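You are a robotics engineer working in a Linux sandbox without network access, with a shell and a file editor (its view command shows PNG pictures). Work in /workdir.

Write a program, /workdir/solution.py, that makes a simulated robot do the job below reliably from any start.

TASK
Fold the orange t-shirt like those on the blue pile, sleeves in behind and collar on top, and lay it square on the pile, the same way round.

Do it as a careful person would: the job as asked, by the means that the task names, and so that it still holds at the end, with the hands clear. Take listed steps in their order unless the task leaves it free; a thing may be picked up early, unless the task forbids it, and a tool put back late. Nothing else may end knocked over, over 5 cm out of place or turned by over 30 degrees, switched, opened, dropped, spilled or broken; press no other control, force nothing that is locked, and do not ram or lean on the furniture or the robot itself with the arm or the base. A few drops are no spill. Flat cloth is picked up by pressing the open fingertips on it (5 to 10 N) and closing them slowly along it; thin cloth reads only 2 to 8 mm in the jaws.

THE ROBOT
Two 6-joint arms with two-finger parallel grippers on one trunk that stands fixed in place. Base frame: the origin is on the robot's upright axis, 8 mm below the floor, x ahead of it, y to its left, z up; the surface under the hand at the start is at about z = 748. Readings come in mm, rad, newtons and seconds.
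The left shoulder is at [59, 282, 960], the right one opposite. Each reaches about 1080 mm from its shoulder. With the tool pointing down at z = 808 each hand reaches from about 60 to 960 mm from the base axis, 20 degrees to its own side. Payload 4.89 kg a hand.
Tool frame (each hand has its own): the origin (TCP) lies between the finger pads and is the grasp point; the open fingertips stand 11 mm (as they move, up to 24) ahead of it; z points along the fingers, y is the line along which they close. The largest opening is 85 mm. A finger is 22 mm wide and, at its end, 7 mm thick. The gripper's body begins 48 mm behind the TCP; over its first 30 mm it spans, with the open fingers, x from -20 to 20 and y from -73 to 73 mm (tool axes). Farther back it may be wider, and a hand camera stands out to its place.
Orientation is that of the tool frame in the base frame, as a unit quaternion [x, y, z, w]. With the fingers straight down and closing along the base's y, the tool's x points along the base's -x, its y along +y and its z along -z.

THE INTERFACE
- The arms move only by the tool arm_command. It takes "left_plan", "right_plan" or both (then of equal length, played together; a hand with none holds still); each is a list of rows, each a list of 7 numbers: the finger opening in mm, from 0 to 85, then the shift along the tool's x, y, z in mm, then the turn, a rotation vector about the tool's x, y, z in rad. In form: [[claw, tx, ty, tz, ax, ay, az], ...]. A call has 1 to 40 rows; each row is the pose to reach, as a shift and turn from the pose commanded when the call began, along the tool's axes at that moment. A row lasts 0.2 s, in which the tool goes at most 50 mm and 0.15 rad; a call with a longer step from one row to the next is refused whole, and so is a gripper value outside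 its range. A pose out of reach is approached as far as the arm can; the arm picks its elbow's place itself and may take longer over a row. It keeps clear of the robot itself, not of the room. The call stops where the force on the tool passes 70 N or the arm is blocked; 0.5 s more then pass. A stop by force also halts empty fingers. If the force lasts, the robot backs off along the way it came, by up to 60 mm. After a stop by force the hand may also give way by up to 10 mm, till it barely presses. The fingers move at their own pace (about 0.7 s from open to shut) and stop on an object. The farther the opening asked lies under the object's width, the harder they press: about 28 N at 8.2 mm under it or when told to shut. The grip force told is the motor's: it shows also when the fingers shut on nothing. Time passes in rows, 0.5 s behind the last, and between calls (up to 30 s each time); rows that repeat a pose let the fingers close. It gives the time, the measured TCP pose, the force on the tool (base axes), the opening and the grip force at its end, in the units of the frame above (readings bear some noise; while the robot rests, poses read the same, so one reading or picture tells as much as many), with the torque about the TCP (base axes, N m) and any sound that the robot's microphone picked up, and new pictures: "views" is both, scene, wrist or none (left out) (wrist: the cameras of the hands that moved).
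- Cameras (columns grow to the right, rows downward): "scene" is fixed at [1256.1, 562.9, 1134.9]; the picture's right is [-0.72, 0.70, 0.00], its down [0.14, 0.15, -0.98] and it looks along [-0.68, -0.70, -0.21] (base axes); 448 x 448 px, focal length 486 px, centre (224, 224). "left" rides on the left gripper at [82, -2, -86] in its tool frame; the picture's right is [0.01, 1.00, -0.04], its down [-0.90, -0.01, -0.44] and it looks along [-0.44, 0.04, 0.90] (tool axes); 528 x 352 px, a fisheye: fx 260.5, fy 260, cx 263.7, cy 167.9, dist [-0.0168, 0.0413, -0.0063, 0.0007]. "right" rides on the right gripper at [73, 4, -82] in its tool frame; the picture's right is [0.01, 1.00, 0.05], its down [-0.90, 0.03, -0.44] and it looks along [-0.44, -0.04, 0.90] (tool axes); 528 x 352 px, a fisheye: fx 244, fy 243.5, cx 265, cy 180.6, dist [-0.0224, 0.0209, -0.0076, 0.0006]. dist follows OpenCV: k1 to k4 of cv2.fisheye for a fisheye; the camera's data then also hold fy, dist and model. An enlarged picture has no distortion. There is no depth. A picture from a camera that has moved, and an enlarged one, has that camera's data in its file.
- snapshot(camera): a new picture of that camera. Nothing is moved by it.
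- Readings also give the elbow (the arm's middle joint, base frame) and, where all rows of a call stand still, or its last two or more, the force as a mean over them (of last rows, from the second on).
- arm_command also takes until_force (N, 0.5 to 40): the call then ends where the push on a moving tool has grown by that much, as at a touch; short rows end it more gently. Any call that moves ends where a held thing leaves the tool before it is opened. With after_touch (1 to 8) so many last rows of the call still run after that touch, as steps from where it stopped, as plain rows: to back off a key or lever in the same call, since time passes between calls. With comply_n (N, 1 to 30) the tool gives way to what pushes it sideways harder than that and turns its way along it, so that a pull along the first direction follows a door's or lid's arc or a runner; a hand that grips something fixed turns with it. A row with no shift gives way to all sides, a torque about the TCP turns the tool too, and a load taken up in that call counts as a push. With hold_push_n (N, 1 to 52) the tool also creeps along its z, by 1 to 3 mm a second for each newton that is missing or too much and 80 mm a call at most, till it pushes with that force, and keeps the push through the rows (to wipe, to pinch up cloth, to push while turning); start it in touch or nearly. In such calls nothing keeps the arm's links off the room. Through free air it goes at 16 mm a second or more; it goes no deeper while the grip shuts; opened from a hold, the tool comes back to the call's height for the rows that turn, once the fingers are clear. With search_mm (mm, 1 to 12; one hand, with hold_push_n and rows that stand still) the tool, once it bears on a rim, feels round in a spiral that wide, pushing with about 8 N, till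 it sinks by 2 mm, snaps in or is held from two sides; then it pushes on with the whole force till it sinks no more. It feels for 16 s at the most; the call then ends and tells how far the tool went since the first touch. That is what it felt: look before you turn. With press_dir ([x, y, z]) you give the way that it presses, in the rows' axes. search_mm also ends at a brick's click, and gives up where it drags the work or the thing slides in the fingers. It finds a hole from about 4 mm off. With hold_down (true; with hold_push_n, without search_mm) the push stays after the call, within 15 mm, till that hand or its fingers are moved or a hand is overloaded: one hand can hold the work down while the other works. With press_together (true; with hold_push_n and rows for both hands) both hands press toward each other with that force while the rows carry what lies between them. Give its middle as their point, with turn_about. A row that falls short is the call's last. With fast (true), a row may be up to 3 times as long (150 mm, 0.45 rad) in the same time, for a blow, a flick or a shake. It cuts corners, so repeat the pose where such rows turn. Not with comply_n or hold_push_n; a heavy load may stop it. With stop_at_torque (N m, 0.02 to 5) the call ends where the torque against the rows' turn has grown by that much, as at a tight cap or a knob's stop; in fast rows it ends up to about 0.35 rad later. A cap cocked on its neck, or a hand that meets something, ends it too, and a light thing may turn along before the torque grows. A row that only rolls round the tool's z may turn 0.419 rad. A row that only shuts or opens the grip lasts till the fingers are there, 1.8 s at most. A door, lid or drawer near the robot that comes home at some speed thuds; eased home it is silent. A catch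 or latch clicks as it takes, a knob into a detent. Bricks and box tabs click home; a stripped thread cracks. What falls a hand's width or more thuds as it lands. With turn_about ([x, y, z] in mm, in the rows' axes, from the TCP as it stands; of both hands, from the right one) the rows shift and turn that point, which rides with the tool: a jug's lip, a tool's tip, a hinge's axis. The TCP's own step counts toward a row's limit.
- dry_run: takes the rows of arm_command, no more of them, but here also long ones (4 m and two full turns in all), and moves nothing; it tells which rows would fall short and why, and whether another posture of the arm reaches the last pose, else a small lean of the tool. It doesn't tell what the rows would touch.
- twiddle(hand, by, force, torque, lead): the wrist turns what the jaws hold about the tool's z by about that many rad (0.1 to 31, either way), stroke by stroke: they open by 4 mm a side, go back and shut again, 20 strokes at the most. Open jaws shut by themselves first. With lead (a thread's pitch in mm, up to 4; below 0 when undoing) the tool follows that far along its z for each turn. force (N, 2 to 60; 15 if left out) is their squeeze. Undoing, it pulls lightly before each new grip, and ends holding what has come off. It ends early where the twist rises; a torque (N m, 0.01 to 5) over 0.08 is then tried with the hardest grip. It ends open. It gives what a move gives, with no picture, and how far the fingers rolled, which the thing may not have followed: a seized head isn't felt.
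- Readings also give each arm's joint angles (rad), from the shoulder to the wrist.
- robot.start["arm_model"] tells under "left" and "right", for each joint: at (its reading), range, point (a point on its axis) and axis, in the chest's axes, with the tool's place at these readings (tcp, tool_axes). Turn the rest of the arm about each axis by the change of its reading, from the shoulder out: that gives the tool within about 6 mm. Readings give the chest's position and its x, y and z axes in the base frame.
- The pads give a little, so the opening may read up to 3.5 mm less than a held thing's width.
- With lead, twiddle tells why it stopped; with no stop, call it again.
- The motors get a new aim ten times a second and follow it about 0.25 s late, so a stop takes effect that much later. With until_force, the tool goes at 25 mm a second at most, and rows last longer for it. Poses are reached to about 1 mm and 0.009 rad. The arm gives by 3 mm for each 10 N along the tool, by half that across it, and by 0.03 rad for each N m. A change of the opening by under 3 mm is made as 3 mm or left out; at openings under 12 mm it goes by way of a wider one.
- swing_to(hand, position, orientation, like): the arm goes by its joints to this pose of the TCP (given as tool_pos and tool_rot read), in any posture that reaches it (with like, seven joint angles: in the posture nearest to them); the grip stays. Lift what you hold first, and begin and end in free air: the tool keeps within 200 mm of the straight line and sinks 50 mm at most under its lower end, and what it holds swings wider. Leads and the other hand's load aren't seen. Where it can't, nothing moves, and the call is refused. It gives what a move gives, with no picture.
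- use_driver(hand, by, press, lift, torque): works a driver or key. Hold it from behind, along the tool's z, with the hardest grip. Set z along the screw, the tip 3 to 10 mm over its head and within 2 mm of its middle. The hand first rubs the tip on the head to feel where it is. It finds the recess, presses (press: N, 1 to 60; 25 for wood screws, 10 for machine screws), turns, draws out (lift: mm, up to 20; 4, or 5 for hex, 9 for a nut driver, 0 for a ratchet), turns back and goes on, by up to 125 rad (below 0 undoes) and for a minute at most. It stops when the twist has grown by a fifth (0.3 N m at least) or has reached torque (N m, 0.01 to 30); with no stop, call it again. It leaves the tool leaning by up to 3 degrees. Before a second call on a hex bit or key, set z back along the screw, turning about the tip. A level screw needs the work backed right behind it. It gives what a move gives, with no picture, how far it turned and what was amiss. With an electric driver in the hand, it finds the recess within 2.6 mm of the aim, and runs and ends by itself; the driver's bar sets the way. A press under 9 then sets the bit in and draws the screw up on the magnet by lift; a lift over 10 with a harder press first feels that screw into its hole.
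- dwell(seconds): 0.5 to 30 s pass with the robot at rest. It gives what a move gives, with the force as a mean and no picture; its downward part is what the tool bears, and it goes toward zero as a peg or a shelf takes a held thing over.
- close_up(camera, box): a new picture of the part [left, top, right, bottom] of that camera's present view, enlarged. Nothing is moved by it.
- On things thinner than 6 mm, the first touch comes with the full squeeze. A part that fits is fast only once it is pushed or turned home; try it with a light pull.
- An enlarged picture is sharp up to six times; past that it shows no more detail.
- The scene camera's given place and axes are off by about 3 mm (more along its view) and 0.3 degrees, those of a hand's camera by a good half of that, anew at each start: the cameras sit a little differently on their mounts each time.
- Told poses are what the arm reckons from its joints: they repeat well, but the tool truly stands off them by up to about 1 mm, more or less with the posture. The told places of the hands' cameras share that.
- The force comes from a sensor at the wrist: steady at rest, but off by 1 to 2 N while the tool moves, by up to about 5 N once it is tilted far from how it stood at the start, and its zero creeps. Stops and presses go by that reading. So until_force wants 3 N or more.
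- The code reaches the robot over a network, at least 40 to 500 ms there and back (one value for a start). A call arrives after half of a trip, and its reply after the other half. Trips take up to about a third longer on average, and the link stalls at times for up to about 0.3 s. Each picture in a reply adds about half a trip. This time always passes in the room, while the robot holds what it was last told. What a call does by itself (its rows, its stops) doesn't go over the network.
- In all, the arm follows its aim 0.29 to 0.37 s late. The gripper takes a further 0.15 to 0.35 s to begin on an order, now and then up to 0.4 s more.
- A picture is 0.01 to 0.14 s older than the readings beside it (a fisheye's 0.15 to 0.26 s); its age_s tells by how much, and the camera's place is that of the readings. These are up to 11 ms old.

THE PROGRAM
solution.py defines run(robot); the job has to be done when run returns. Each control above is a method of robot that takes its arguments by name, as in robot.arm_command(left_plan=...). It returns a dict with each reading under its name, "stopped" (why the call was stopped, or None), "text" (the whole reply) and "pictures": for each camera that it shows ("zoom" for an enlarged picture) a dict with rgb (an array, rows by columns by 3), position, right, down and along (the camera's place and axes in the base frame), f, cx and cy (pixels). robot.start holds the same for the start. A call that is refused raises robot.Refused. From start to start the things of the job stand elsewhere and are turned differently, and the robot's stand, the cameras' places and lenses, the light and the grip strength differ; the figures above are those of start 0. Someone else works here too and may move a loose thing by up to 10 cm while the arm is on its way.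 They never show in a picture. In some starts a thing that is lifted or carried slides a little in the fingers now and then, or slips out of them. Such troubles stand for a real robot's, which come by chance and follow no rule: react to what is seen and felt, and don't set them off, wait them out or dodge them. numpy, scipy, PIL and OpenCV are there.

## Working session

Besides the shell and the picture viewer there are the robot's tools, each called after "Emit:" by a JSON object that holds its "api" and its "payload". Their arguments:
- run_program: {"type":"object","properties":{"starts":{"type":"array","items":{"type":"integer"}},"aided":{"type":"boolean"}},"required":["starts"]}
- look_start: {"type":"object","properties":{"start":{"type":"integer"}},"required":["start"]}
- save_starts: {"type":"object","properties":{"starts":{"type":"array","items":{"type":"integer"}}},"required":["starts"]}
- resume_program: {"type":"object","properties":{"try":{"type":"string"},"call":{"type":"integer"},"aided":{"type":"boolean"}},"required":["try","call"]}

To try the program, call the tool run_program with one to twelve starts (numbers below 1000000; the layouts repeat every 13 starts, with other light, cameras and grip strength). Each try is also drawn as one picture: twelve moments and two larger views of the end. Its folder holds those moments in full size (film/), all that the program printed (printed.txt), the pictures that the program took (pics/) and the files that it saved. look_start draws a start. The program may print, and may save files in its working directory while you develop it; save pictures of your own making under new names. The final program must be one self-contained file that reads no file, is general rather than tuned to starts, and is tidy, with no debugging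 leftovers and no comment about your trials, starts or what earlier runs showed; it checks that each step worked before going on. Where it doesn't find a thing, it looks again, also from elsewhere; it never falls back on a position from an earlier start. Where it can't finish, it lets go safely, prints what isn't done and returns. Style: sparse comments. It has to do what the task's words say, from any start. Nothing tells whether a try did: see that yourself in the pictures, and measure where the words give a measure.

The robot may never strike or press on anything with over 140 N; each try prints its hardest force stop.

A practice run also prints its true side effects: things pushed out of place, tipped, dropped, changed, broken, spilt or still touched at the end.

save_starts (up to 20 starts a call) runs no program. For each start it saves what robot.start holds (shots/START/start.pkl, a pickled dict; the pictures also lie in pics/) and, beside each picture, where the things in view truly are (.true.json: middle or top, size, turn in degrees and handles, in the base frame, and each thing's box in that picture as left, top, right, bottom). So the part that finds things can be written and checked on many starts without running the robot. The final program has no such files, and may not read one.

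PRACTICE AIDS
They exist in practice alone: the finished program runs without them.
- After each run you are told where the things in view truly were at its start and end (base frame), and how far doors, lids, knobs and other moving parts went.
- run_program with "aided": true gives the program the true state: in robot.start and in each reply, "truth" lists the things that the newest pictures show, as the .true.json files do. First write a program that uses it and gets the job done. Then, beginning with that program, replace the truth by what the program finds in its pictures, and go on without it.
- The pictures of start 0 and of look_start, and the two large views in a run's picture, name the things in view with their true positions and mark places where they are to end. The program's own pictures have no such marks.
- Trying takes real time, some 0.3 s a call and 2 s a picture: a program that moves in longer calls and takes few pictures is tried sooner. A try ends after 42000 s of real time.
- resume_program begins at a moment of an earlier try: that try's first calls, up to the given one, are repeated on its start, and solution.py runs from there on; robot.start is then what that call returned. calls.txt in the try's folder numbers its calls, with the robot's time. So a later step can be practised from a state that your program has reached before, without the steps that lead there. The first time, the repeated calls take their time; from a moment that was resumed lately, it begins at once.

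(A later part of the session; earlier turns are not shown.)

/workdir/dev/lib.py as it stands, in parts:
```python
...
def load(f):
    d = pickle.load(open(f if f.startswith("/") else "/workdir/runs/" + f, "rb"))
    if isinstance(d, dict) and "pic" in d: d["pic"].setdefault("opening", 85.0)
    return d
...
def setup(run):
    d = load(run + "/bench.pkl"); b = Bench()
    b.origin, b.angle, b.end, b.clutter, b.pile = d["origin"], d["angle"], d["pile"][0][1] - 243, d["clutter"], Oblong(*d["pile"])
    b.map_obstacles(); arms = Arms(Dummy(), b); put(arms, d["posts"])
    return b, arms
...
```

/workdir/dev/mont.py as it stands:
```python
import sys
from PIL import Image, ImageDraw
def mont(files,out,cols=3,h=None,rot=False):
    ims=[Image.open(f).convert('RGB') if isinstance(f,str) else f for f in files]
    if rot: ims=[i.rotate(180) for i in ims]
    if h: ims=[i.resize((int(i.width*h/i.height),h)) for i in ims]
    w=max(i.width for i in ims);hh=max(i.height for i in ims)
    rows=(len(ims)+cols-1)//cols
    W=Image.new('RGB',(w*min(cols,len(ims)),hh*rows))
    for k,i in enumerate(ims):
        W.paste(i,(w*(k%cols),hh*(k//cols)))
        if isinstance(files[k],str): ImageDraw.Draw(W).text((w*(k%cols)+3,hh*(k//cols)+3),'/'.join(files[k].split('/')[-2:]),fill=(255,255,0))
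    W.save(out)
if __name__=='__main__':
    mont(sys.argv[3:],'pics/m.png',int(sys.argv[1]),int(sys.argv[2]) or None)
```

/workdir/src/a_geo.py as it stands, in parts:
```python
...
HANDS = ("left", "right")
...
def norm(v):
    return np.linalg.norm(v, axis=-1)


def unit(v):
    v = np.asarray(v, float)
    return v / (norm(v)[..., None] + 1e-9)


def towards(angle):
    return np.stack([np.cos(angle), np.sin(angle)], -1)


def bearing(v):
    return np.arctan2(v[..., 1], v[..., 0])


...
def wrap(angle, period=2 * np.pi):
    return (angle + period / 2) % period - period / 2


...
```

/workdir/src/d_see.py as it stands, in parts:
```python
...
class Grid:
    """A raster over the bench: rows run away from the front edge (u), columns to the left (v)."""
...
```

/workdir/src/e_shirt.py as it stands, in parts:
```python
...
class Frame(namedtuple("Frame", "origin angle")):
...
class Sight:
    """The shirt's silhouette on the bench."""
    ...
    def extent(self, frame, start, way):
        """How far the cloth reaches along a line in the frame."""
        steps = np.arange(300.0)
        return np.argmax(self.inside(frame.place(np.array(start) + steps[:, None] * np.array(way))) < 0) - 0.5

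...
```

View /workdir/pics/m.png

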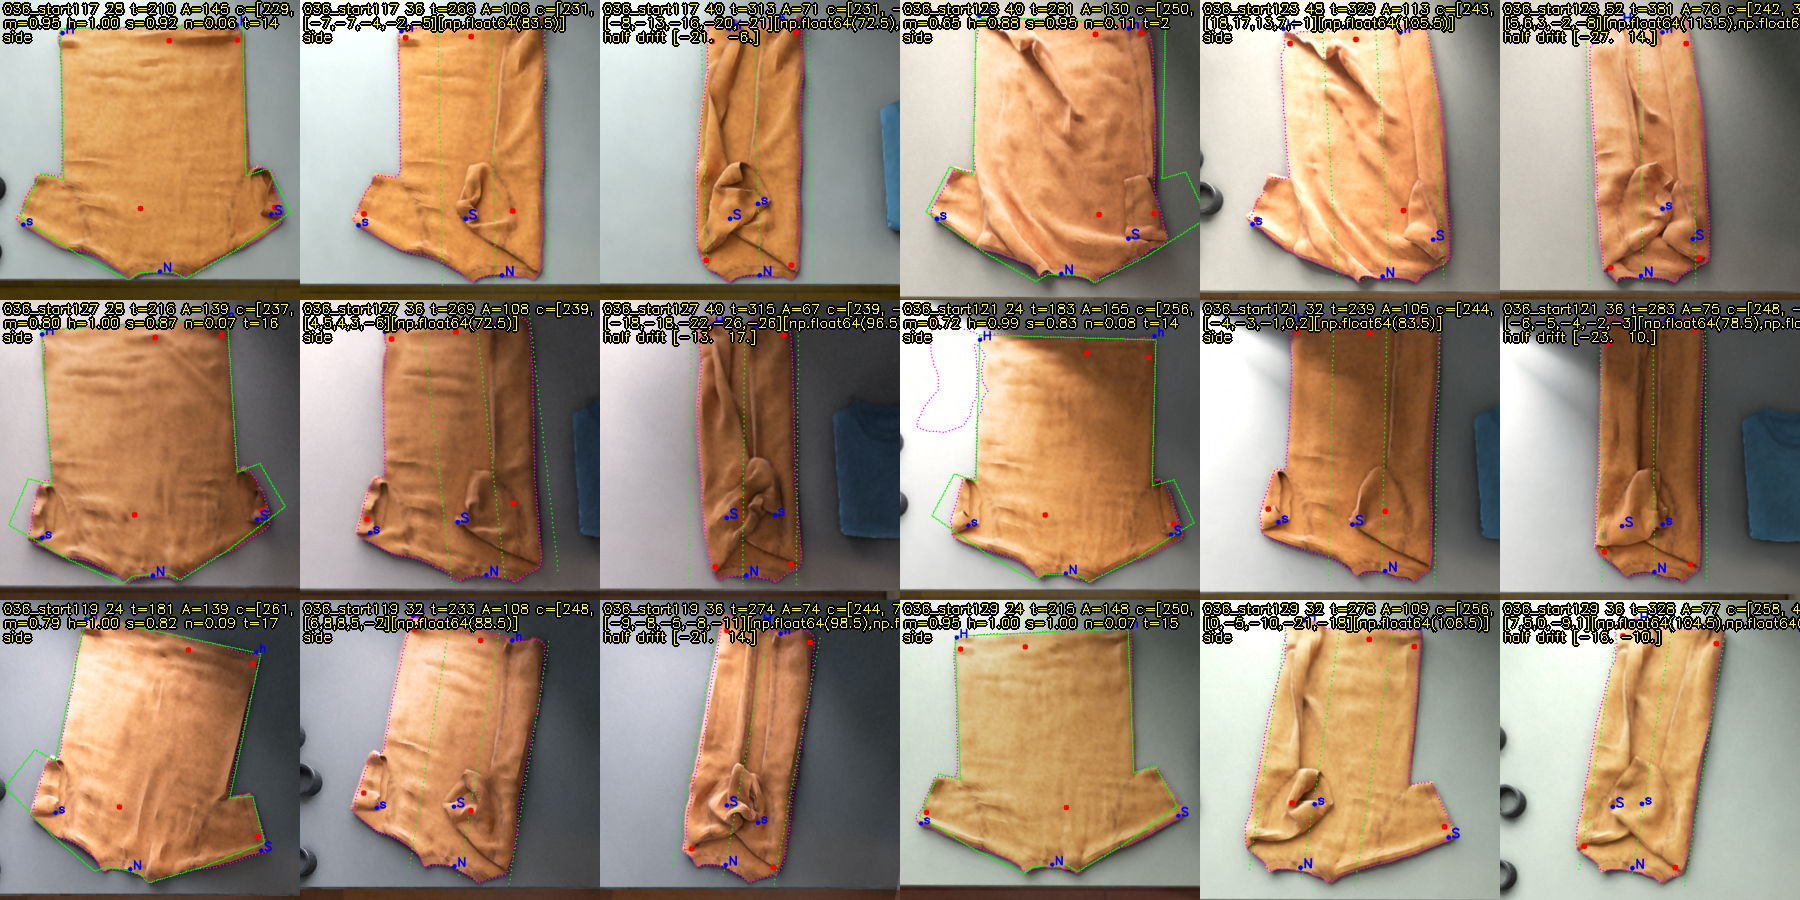

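```bash
cd /workdir; cat > dev/sidegrips.py <<'E'
exec(open('/workdir/dev/lib.py').read())
import re,os
pat=re.compile(r"l: (\[.*?\]) y=(\S+) ln=(\[.*?\]).*F=(\[.*?\]) o=(\S+) r: (\[.*?\]) y=(\S+) ln=(\[.*?\]).*F=(\[.*?\]) o=(\S+)")
for d in sorted(glob.glob('/workdir/runs/'+sys.argv[1])):
    run=d.split('/')[-1]; L=open(d+'/log.txt').read().split('\n'); b,arms=setup(run)
    for k in [i for i,l in enumerate(L) if l.startswith('MARK side')]:
        e=next((i for i in range(k,len(L)) if L[i].startswith('LOOK')),None)
        if e is None: continue
        M=[[eval(x) for x in pat.search(l).groups()] for l in L[k+1:e] if pat.search(l)]
        i=0 if M[0][0][0]<M[0][5][0] else 5
        r=next((j for j in range(2,len(M)) if M[j][4]>15 and M[j][9]>15),None)
        if r is None: continue
        p,q=np.array(M[0][i][:2]),np.array(M[r][i][:2]); w=unit(q-p)
        T0=np.array(eval([l for l in L[:k] if l.startswith('LOOK')][-1].split(' ',10)[10]))[2:4,:2]; T1=np.array(eval(L[e].split(' ',10)[10]))[2:4,:2]
        n=norm(T0-p).argmin(); ln=np.array(M[0][i+2]); y=M[0][i+1]; lr=np.array(M[r][i+2])
        print(run[9:],HANDS[i//5][0],'tip0 %d'%((p-T0[n])@w),'tip1 %d'%((T1[n]-q)@w),'skew %.1f'%abs(wrap(y-bearing(w)+np.pi/2,np.pi)),'pitch %.2f'%abs(ln@towards(y)),'dip %.2f'%(ln@w),'endlean %.2f'%(lr@w),'F',M[0][i+3][2],M[1][i+3][2],'o',*[m[i+4] for m in M[1:r]],'| hem',*[m[9-i] for m in M[1:r]])
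E
python3 dev/sidegrips.py '03[56]*' | sed -E 's/\b0\././g'
```

```text
104 l tip0 -20 tip1 28 skew .4 pitch .72 dip -.18 endlean -.04 F 4.1 5.8 o 3.2 3.2 3.2 | hem 2.0 2.0 2.0
104 l tip0 -38 tip1 -20 skew .0 pitch .12 dip .12 endlean .17 F 3.0 6.0 o 4.1 3.6 3.6 | hem 2.0 2.0 2.0
105 l tip0 4 tip1 -8 skew .4 pitch .12 dip .06 endlean .08 F 4.1 2.7 o 2.0 2.0 2.0 | hem 2.0 2.0 2.0
105 l tip0 10 tip1 12 skew .8 pitch .60 dip -.37 endlean -.19 F 3.0 2.2 o 2.6 2.6 2.6 | hem 2.3 2.3 2.3
106 r tip0 7 tip1 5 skew .4 pitch .12 dip .05 endlean .16 F 2.1 1.7 o 2.1 2.1 2.1 | hem 2.1 2.1 2.1
106 r tip0 -3 tip1 10 skew .8 pitch .60 dip -.37 endlean -.04 F 2.1 2.5 o 3.1 3.1 3.1 | hem 4.0 3.6 3.6
107 r tip0 12 tip1 16 skew .0 pitch .24 dip .05 endlean .00 F 5.3 5.1 o 2.5 2.5 2.5 | hem 2.5 2.5 2.5
107 r tip0 9 tip1 -10 skew .0 pitch .00 dip .12 endlean .06 F 3.4 2.2 o 2.2 2.2 2.2 | hem 2.2 2.2 2.2
108 l tip0 13 tip1 8 skew .0 pitch .60 dip .12 endlean .00 F -1.0 3.8 o 26.0 2.8 2.8 2.8 | hem 26.0 2.4 2.0 2.0
108 l tip0 10 tip1 -22 skew .4 pitch .12 dip .05 endlean .14 F 3.9 2.9 o 2.0 2.0 2.0 | hem 2.4 2.4 2.4
109 l tip0 -6 tip1 28 skew .4 pitch .60 dip -.13 endlean -.05 F 2.4 3.6 o 4.0 3.6 3.6 | hem 2.0 2.0 2.0
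109 l tip0 -31 tip1 10 skew .4 pitch .00 dip .10 endlean .00 F 4.9 5.6 o 5.2 4.8 4.8 | hem 2.4 2.4 2.4
110 l tip0 2 tip1 27 skew 1.2 pitch .60 dip -.54 endlean .00 F 3.6 3.5 o 3.2 3.2 3.2 | hem 2.0 2.0 2.0
110 r tip0 -12 tip1 3 skew .1 pitch .12 dip .13 endlean -.06 F 3.4 3.9 o 2.9 2.9 | hem 2.3 2.3
110 r tip0 -10 tip1 -4 skew .0 pitch .12 dip .11 endlean -.09 F 2.7 3.5 o 3.6 3.6 | hem 2.9 2.9
111 r tip0 7 tip1 20 skew .0 pitch .53 dip .05 endlean .00 F 1.0 3.4 o 25.9 2.8 2.8 2.8 | hem 26.2 2.1 2.1 2.1
111 r tip0 13 tip1 -3 skew .0 pitch .12 dip .12 endlean .14 F 2.7 2.7 o 2.1 2.1 2.1 | hem 1.8 1.8 1.8
112 r tip0 -7 tip1 16 skew .0 pitch .24 dip .12 endlean .00 F -.5 .9 o 25.9 3.2 3.2 3.2 | hem 26.3 2.9 2.9 2.9
112 r tip0 -5 tip1 45 skew .0 pitch .00 dip .12 endlean .00 F 2.7 4.3 o 2.9 2.5 2.5 | hem 2.2 2.2 2.2
113 r tip0 10 tip1 1 skew .0 pitch .00 dip .12 endlean .44 F 4.2 2.6 o 2.0 2.0 2.0 | hem 2.0 2.0 2.0
113 r tip0 11 tip1 -3 skew .8 pitch .60 dip -.37 endlean -.02 F 2.3 2.6 o 2.7 2.7 2.4 | hem 3.7 3.1 3.1
114 l tip0 -11 tip1 18 skew .4 pitch .73 dip -.18 endlean -.05 F 4.0 4.0 o 4.0 3.6 3.6 | hem 2.3 2.3 2.3
114 l tip0 -18 tip1 41 skew .0 pitch .12 dip .12 endlean .16 F 1.1 4.1 o 2.3 2.3 2.3 | hem 2.0 2.0 2.0
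116 l tip0 5 tip1 -6 skew .4 pitch .12 dip .06 endlean .20 F 5.3 4.0 o 1.7 1.7 1.7 | hem 2.9 2.9 2.9
116 l tip0 15 tip1 -13 skew .4 pitch .60 dip -.13 endlean -.03 F 4.3 3.2 o 1.9 1.9 1.9 | hem 2.4 2.4 2.4
117 l tip0 -6 tip1 27 skew 1.2 pitch .71 dip -.64 endlean -.04 F 8.2 7.5 o 4.4 4.4 4.4 | hem 1.5 1.5 1.5
117 l tip0 8 tip1 -20 skew .0 pitch .00 dip .12 endlean .36 F 4.2 3.8 o 1.9 1.5 1.5 | hem 3.3 3.3 3.3
119 r tip0 11 tip1 -19 skew .4 pitch .12 dip .05 endlean .10 F 4.0 2.1 o 1.3 1.3 1.3 | hem 2.3 2.3 2.3
119 r tip0 -27 tip1 30 skew .4 pitch .72 dip -.18 endlean -.04 F 2.7 3.4 o 4.9 3.2 3.2 | hem 2.9 2.9 2.9
121 l tip0 -3 tip1 14 skew .0 pitch .36 dip .12 endlean .00 F 3.8 4.3 o 4.8 2.9 2.9 | hem 2.0 2.0 2.0
121 l tip0 -16 tip1 13 skew .0 pitch .12 dip .12 endlean .07 F 2.4 5.3 o 4.8 3.3 3.3 | hem 2.0 2.0 2.0
122 l tip0 -8 tip1 31 skew .0 pitch .73 dip .12 endlean -.04 F 4.3 4.4 o 2.3 2.3 2.3 | hem 2.1 2.1 2.1
122 l tip0 -17 tip1 31 skew .4 pitch .12 dip .06 endlean .05 F 3.8 5.6 o 3.6 3.6 3.6 | hem 2.9 2.9 2.9
123 l tip0 10 tip1 -1 skew .0 pitch .00 dip .12 endlean .00 F 2.5 1.6 o 2.1 2.1 2.1 | hem 2.1 2.1 2.1
123 l tip0 -44 tip1 -25 skew .0 pitch .12 dip .12 endlean -.04 F 2.8 3.7 o 2.1 2.1 2.1 | hem 2.7 2.7 2.7
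123 r tip0 7 tip1 -5 skew .0 pitch .72 dip .05 endlean -.07 F 2.5 2.8 o .3 38.7 2.7 2.7 2.7 | hem 3.9 3.9 3.9 3.9 3.9
124 r tip0 14 tip1 -9 skew .0 pitch .36 dip .05 endlean -.04 F 4.9 3.2 o 2.4 2.0 2.0 | hem 2.0 2.0 2.0
124 r tip0 10 tip1 -19 skew .0 pitch .12 dip .12 endlean .14 F 2.9 2.7 o 1.2 1.2 1.2 | hem 1.6 1.6 1.6
125 r tip0 9 tip1 -4 skew .0 pitch .24 dip .12 endlean .00 F 2.6 2.8 o 1.9 1.9 1.9 | hem 2.2 2.2 2.2
125 r tip0 0 tip1 0 skew 1.2 pitch .12 dip .00 endlean .00 F 5.5 3.8 o 1.5 .0 | hem 1.9 1.9
125 r tip0 7 tip1 7 skew .0 pitch .12 dip .12 endlean .06 F 2.6 2.4 o 1.9 1.9 1.9 | hem 2.2 2.2 2.2
125 r tip0 -48 tip1 -35 skew .0 pitch .12 dip .12 endlean -.04 F 1.0 4.0 o 3.3 3.3 3.3 | hem 3.0 3.0 3.0
126 r tip0 7 tip1 5 skew .0 pitch .12 dip .13 endlean .33 F 2.3 3.1 o 2.4 1.9 1.9 | hem 6.8 6.5 6.8
126 r tip0 11 tip1 19 skew .8 pitch .60 dip -.37 endlean -.03 F 4.1 4.3 o 1.9 1.9 1.9 | hem 3.2 3.2 3.2
127 l tip0 -9 tip1 24 skew .4 pitch .60 dip -.12 endlean -.05 F 2.4 3.5 o 2.3 2.0 2.0 | hem 2.0 2.0 2.0
127 l tip0 -2 tip1 -1 skew .0 pitch .00 dip .12 endlean .46 F 5.9 4.8 o 4.0 4.0 4.0 | hem 2.3 2.3 2.3
128 l tip0 -4 tip1 32 skew .4 pitch .48 dip -.08 endlean -.07 F .4 1.3 o 2.7 2.7 2.7 | hem 1.9 1.9 1.9
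128 l tip0 10 tip1 -33 skew .0 pitch .12 dip .12 endlean .07 F 7.7 5.0 o 1.1 1.1 1.1 | hem 2.7 2.7 2.7
129 l tip0 10 tip1 -22 skew .0 pitch .00 dip .12 endlean .31 F 7.1 4.6 o 1.7 1.3 1.3 | hem 2.7 2.7 2.7
129 l tip0 9 tip1 12 skew .4 pitch .60 dip -.13 endlean -.02 F 2.2 1.9 o 2.7 2.7 2.7 | hem 2.3 2.3 2.3
```

```bash
cd /workdir; cat > dev/creases.py <<'E'
exec(open('/workdir/dev/lib.py').read())
import re,os
pat=re.compile(r"l: (\[.*?\]) y=(\S+) ln=(\[.*?\]).*F=(\[.*?\]) o=(\S+) r: (\[.*?\]) y=(\S+) ln=(\[.*?\]).*F=(\[.*?\]) o=(\S+)")
def S(d,l):
    L=load(f"{d}/look{int(l.split()[1]):03d}.pkl"); return Sight(Grid(L["low"], L["low"] + np.array(L["mask"].shape) - 0.5, 1.0), L["mask"]),L['truth'][:,:2]
R=[]
for d in sorted(glob.glob('/workdir/runs/'+sys.argv[1])):
    run=d.split('/')[-1]; L=open(d+'/log.txt').read().split('\n')
    for k in [i for i,l in enumerate(L) if l.startswith('MARK side')]:
        e=next((i for i in range(k,len(L)) if L[i].startswith('LOOK')),None)
        if e is None or any('SETBACK' in l for l in L[k:e]): continue
        M=[[eval(x) for x in pat.search(l).groups()] for l in L[k+1:e] if pat.search(l)]
        i=0 if M[0][0][0]<M[0][5][0] else 5
        r=next((j for j in range(2,len(M)) if M[j][4]>15 and M[j][9]>15),None)
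        if r is None: continue
        (s0,T0),(s1,T1)=S(d,[l for l in L[:k] if l.startswith('LOOK')][-1]),S(d,L[e]); err=[]
        for j in (i,5-i):
            p,q=np.array(M[0][j][:2]),np.array(M[r][j][:2]); w=unit(q-p); f=Frame((p+q)/2,bearing(-w))
            err.append(np.median([s1.extent(f,(-40,c),(1,0)) for c in ((-30,0,30) if j==i else (0,))])-40)
            if j==i: span=norm(p-q); ww=w
        if span<100: continue
        n=norm(T0[2:4]-M[0][i][:2]).argmin(); ln=np.array(M[0][i+2]); lr=np.array(M[r][i+2])
        R.append((run[9:],err[0]+(T1[4]-T0[4])@ww,err[0],span,(np.array(M[0][i][:2])-T0[2+n])@ww,ln@ww,lr@ww,M[r-1][i+4],M[r][i][2],err[1],M[r-1][9-i]))
print('run err_neck err span tip0 dip end o z | hemerr o')
for r in sorted(R,key=lambda r:r[1]): print(r[0],*[f'{x:.0f}' for x in r[1:5]],*[f'{x:.1f}' for x in r[5:8]],f'{r[8]:.0f} | {r[9]:.0f} {r[10]}')
A=np.array([r[1:] for r in R]); X=np.c_[np.ones(len(A)),A[:,2]-260,A[:,4],A[:,5],A[:,6]<1.75,np.minimum(A[:,6],3.5)-2.2,A[:,7]>20]
c=np.linalg.lstsq(X,A[:,0],rcond=None)[0]; print(c.round(2),A[:,0].std(),(A[:,0]-X@c).std())
E
python3 dev/creases.py '03[56]*' | sed -E 's/\b0\././g' | paste - - 
```

```text
run err_neck err span tip0 dip end o z | hemerr o	110 -34 -28 251 3 -.5 .0 3.2 16 | -2 2.0
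111 -22 -10 258 14 .1 .1 2.1 24 | -4 1.8	126 -20 -20 260 11 -.4 -.0 1.9 24 | -16 3.2
117 -17 -16 233 -6 -.6 -.0 4.4 16 | -4 1.5	113 -17 -18 253 12 -.4 -.0 2.4 24 | -10 3.1
123 -16 -10 247 8 .1 -.1 2.7 24 | -16 3.9	124 -13 -10 249 14 .1 -.0 2.0 16 | -4 2.0
129 -13 -8 259 10 -.1 -.0 2.7 24 | 2 2.3	107 -12 -8 266 12 .0 .0 2.5 16 | -16 2.5
105 -12 -4 268 5 .1 .1 2.0 16 | -6 2.0	128 -11 -6 208 -5 -.1 -.1 2.7 16 | -2 1.9
105 -10 -10 267 11 -.4 -.2 2.6 24 | 2 2.3	108 -9 -8 263 13 .1 .0 2.8 16 | -4 2.0
111 -8 -6 261 7 .0 .0 2.8 16 | -4 2.1	129 -8 2 256 10 .1 .3 1.3 16 | -24 2.7
125 -7 -4 253 8 .1 .1 1.9 24 | 4 2.2	113 -5 -2 276 10 .1 .4 2.0 16 | 6 2.0
112 -5 -2 221 -7 .1 .0 3.2 16 | -14 2.9	125 -5 -0 255 10 .1 .0 1.9 16 | -2 2.2
127 -4 -4 248 -3 .1 .5 4.0 24 | -26 2.3	119 -4 -4 191 -27 -.2 -.0 3.2 24 | -2 2.9
122 -4 0 222 -8 .1 -.0 2.3 16 | 4 2.1	121 -3 -0 230 -3 .1 .0 2.9 16 | -2 2.0
123 -3 -0 255 10 .1 .0 2.1 16 | 2 2.1	122 -3 2 206 -17 .1 .0 3.6 24 | -4 2.9
106 -2 -2 261 8 .1 .2 2.1 16 | 4 2.1	116 -2 2 265 6 .1 .2 1.7 16 | -8 2.9
109 -2 0 205 -7 -.1 -.0 3.6 16 | -2 2.0	117 -2 -2 250 9 .1 .4 1.5 24 | -18 3.3
128 -1 2 249 11 .1 .1 1.1 24 | -16 2.7	104 -1 4 162 -38 .1 .2 3.6 24 | 4 2.0
104 -0 -0 206 -21 -.2 -.0 3.2 16 | 2 2.0	106 -0 -0 246 -3 -.4 -.0 3.1 24 | -12 3.6
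107 0 4 260 10 .1 .1 2.2 24 | 2 2.2	124 0 2 254 11 .1 .1 1.2 24 | -4 1.6
126 0 2 250 8 .1 .3 1.9 16 | -0 6.8	108 1 2 260 11 .1 .1 2.0 24 | -24 2.4
116 1 2 262 16 -.1 -.0 1.9 24 | 0 2.4	127 2 2 216 -9 -.1 -.0 2.0 16 | 4 2.0
121 2 2 196 -17 .1 .1 3.3 24 | 4 2.0	114 3 2 210 -11 -.2 -.0 3.6 16 | 2 2.3
109 5 6 159 -32 .1 .0 4.8 24 | -4 2.4	119 5 6 250 11 .1 .1 1.3 16 | 0 2.3
[-8.47 -.13 15.68  .22  3.58 -1.52  .32] 7.877330361636442 6.105684598764773	
```

```bash
cd /workdir && wc -l src/*.py && cat src/a_geo.py src/b_kin.py
```

```text
   66 src/a_geo.py
   51 src/b_kin.py
  198 src/c_arms.py
  190 src/d_see.py
  163 src/e_shirt.py
  170 src/f_eyes.py
  314 src/g_cloth.py
  237 src/h_job.py
 1389 total
"""Spreads the crumpled orange t-shirt face down, folds it and lays it on the blue pile."""
import contextlib
import itertools
from collections import namedtuple

import cv2
import numpy as np
from scipy import ndimage
from scipy.spatial import cKDTree
from scipy.spatial.transform import Rotation as Rot

HANDS = ("left", "right")
OTHER = {"left": "right", "right": "left"}
SIDE = {"left": 1.0, "right": -1.0}
UP = np.array([0.0, 0.0, 1.0])


class Setback(Exception):
    """A step did not work; the job goes on from a fresh look."""


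def norm(v):
    return np.linalg.norm(v, axis=-1)


def unit(v):
    v = np.asarray(v, float)
    return v / (norm(v)[..., None] + 1e-9)


def towards(angle):
    return np.stack([np.cos(angle), np.sin(angle)], -1)


def bearing(v):
    return np.arctan2(v[..., 1], v[..., 0])


def left_of(v):
    return np.stack([-v[..., 1], v[..., 0]], -1)


def wrap(angle, period=2 * np.pi):
    return (angle + period / 2) % period - period / 2


def turned(v, angle):
    return v * np.cos(angle) + left_of(v) * np.sin(angle)


def xyz(p, z):
    p = np.asarray(p, float)
    return np.concatenate([p[..., :2], np.broadcast_to(z, p.shape[:-1])[..., None]], -1)


def project(pic, points):
    d = np.asarray(points, float) - pic["position"]
    x, y, z = d @ pic["right"], d @ pic["down"], d @ pic["along"]
    if pic.get("model") == "fisheye":
        r = np.hypot(x, y) + 1e-9
        t = np.arctan2(r, z)
        scale = t * np.polyval([*pic["dist"][::-1], 1.0], t * t) / r
    else:
        scale = 1 / np.maximum(z, 1e-3)
    return np.stack([pic["cx"] + pic["f"] * x * scale,
                     pic["cy"] + pic.get("fy", pic["f"]) * y * scale], -1)


# ---------------------------------------------------------------- arms

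BASE = {h: np.array([60.0, 420.0 * SIDE[h], 960.0]) for h in HANDS}
UPPER_ARM, FOREARM, OFFSET, WRIST, TOOL, FINGER = 425.0, 392.0, 138.0, 100.0, 242.0, 23.5
# Balls round the fingers (3), camera, gripper (2), wrist (5), forearm (3), elbow (2), upper arm.
RADII = np.array([16, 24, 24, 26, 42, 44, 62, 64, 66, 56, 62, 50, 50, 50, 70, 83, 60.0])


def heading(hand, p):
    """The direction of the arm's plane when its wrist stands over p."""
    d = np.asarray(p, float)[..., :2] - BASE[hand][:2]
    return bearing(d) + SIDE[hand] * np.arcsin(np.minimum(1.0, OFFSET / norm(d)))


def orient(yaw, lean):
    """Fingers down, the camera looking along yaw, then leaned so that they point toward lean."""
    lean = np.asarray(lean, float)
    return Rot.from_rotvec(xyz(-left_of(lean), 0.0)) * Rot.from_euler("z", yaw) * Rot.from_quat([0, 1, 0, 0])


def tip_to_tcp(axes):
    """From the place where the shut fingertips would touch a table to the TCP."""
    x, y, z = axes[..., 0], axes[..., 1], axes[..., 2]
    corner = xyz(8.0 * x * np.tanh(x[..., 2:] / 0.2), 11.0 * abs(x[..., 2]) + 4.0 * abs(y[..., 2]))
    return corner - FINGER * z


def arm_shape(hand, tcp, axes):
    """The balls' middles, and by how many mm the pose lies outside the arm's easy range."""
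    x, y, z = axes[..., 0], axes[..., 1], axes[..., 2]
    wrist = tcp - TOOL * z
    angle = heading(hand, wrist)
    ahead, across = xyz(towards(angle), 0.0), xyz(left_of(towards(angle)), 0.0)
    bend = np.cross(z, across)
    knuckle = wrist - WRIST * unit(bend)
    out = SIDE[hand] * across
    shoulder = BASE[hand] - OFFSET * out
    span = knuckle - shoulder
    length, forward = norm(span), (span * ahead).sum(-1)
    rise = np.arctan2(span[..., 2], forward) + np.arccos(
        np.clip((UPPER_ARM ** 2 + length ** 2 - FOREARM ** 2) / (2 * UPPER_ARM * length), -1, 1))
    elbow = shoulder + UPPER_ARM * (np.cos(rise)[..., None] * ahead + np.sin(rise)[..., None] * UP)
    a, b = knuckle + 127 * out, elbow + 130 * out
    balls = np.stack([tcp + 7 * z, tcp - 45 * z + 30 * y, tcp - 45 * z - 30 * y, tcp + 84 * x - 96 * z,
                      tcp - 90 * z, tcp - 160 * z, wrist, knuckle, knuckle - 20 * unit(bend), (knuckle + a) / 2, a,
                      *(a + k * (b - a) for k in (0.25, 0.5, 0.75)), b, elbow, (elbow + shoulder) / 2], -2)
    roll = np.arctan2((x * across).sum(-1), (y * across).sum(-1))
    excess = [length - 806, 300 - length, 170 - forward, 200 * (0.45 - norm(bend)), 100 * (abs(roll) - 2.85)]
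    return balls, np.maximum(excess, 0).sum(0)
```

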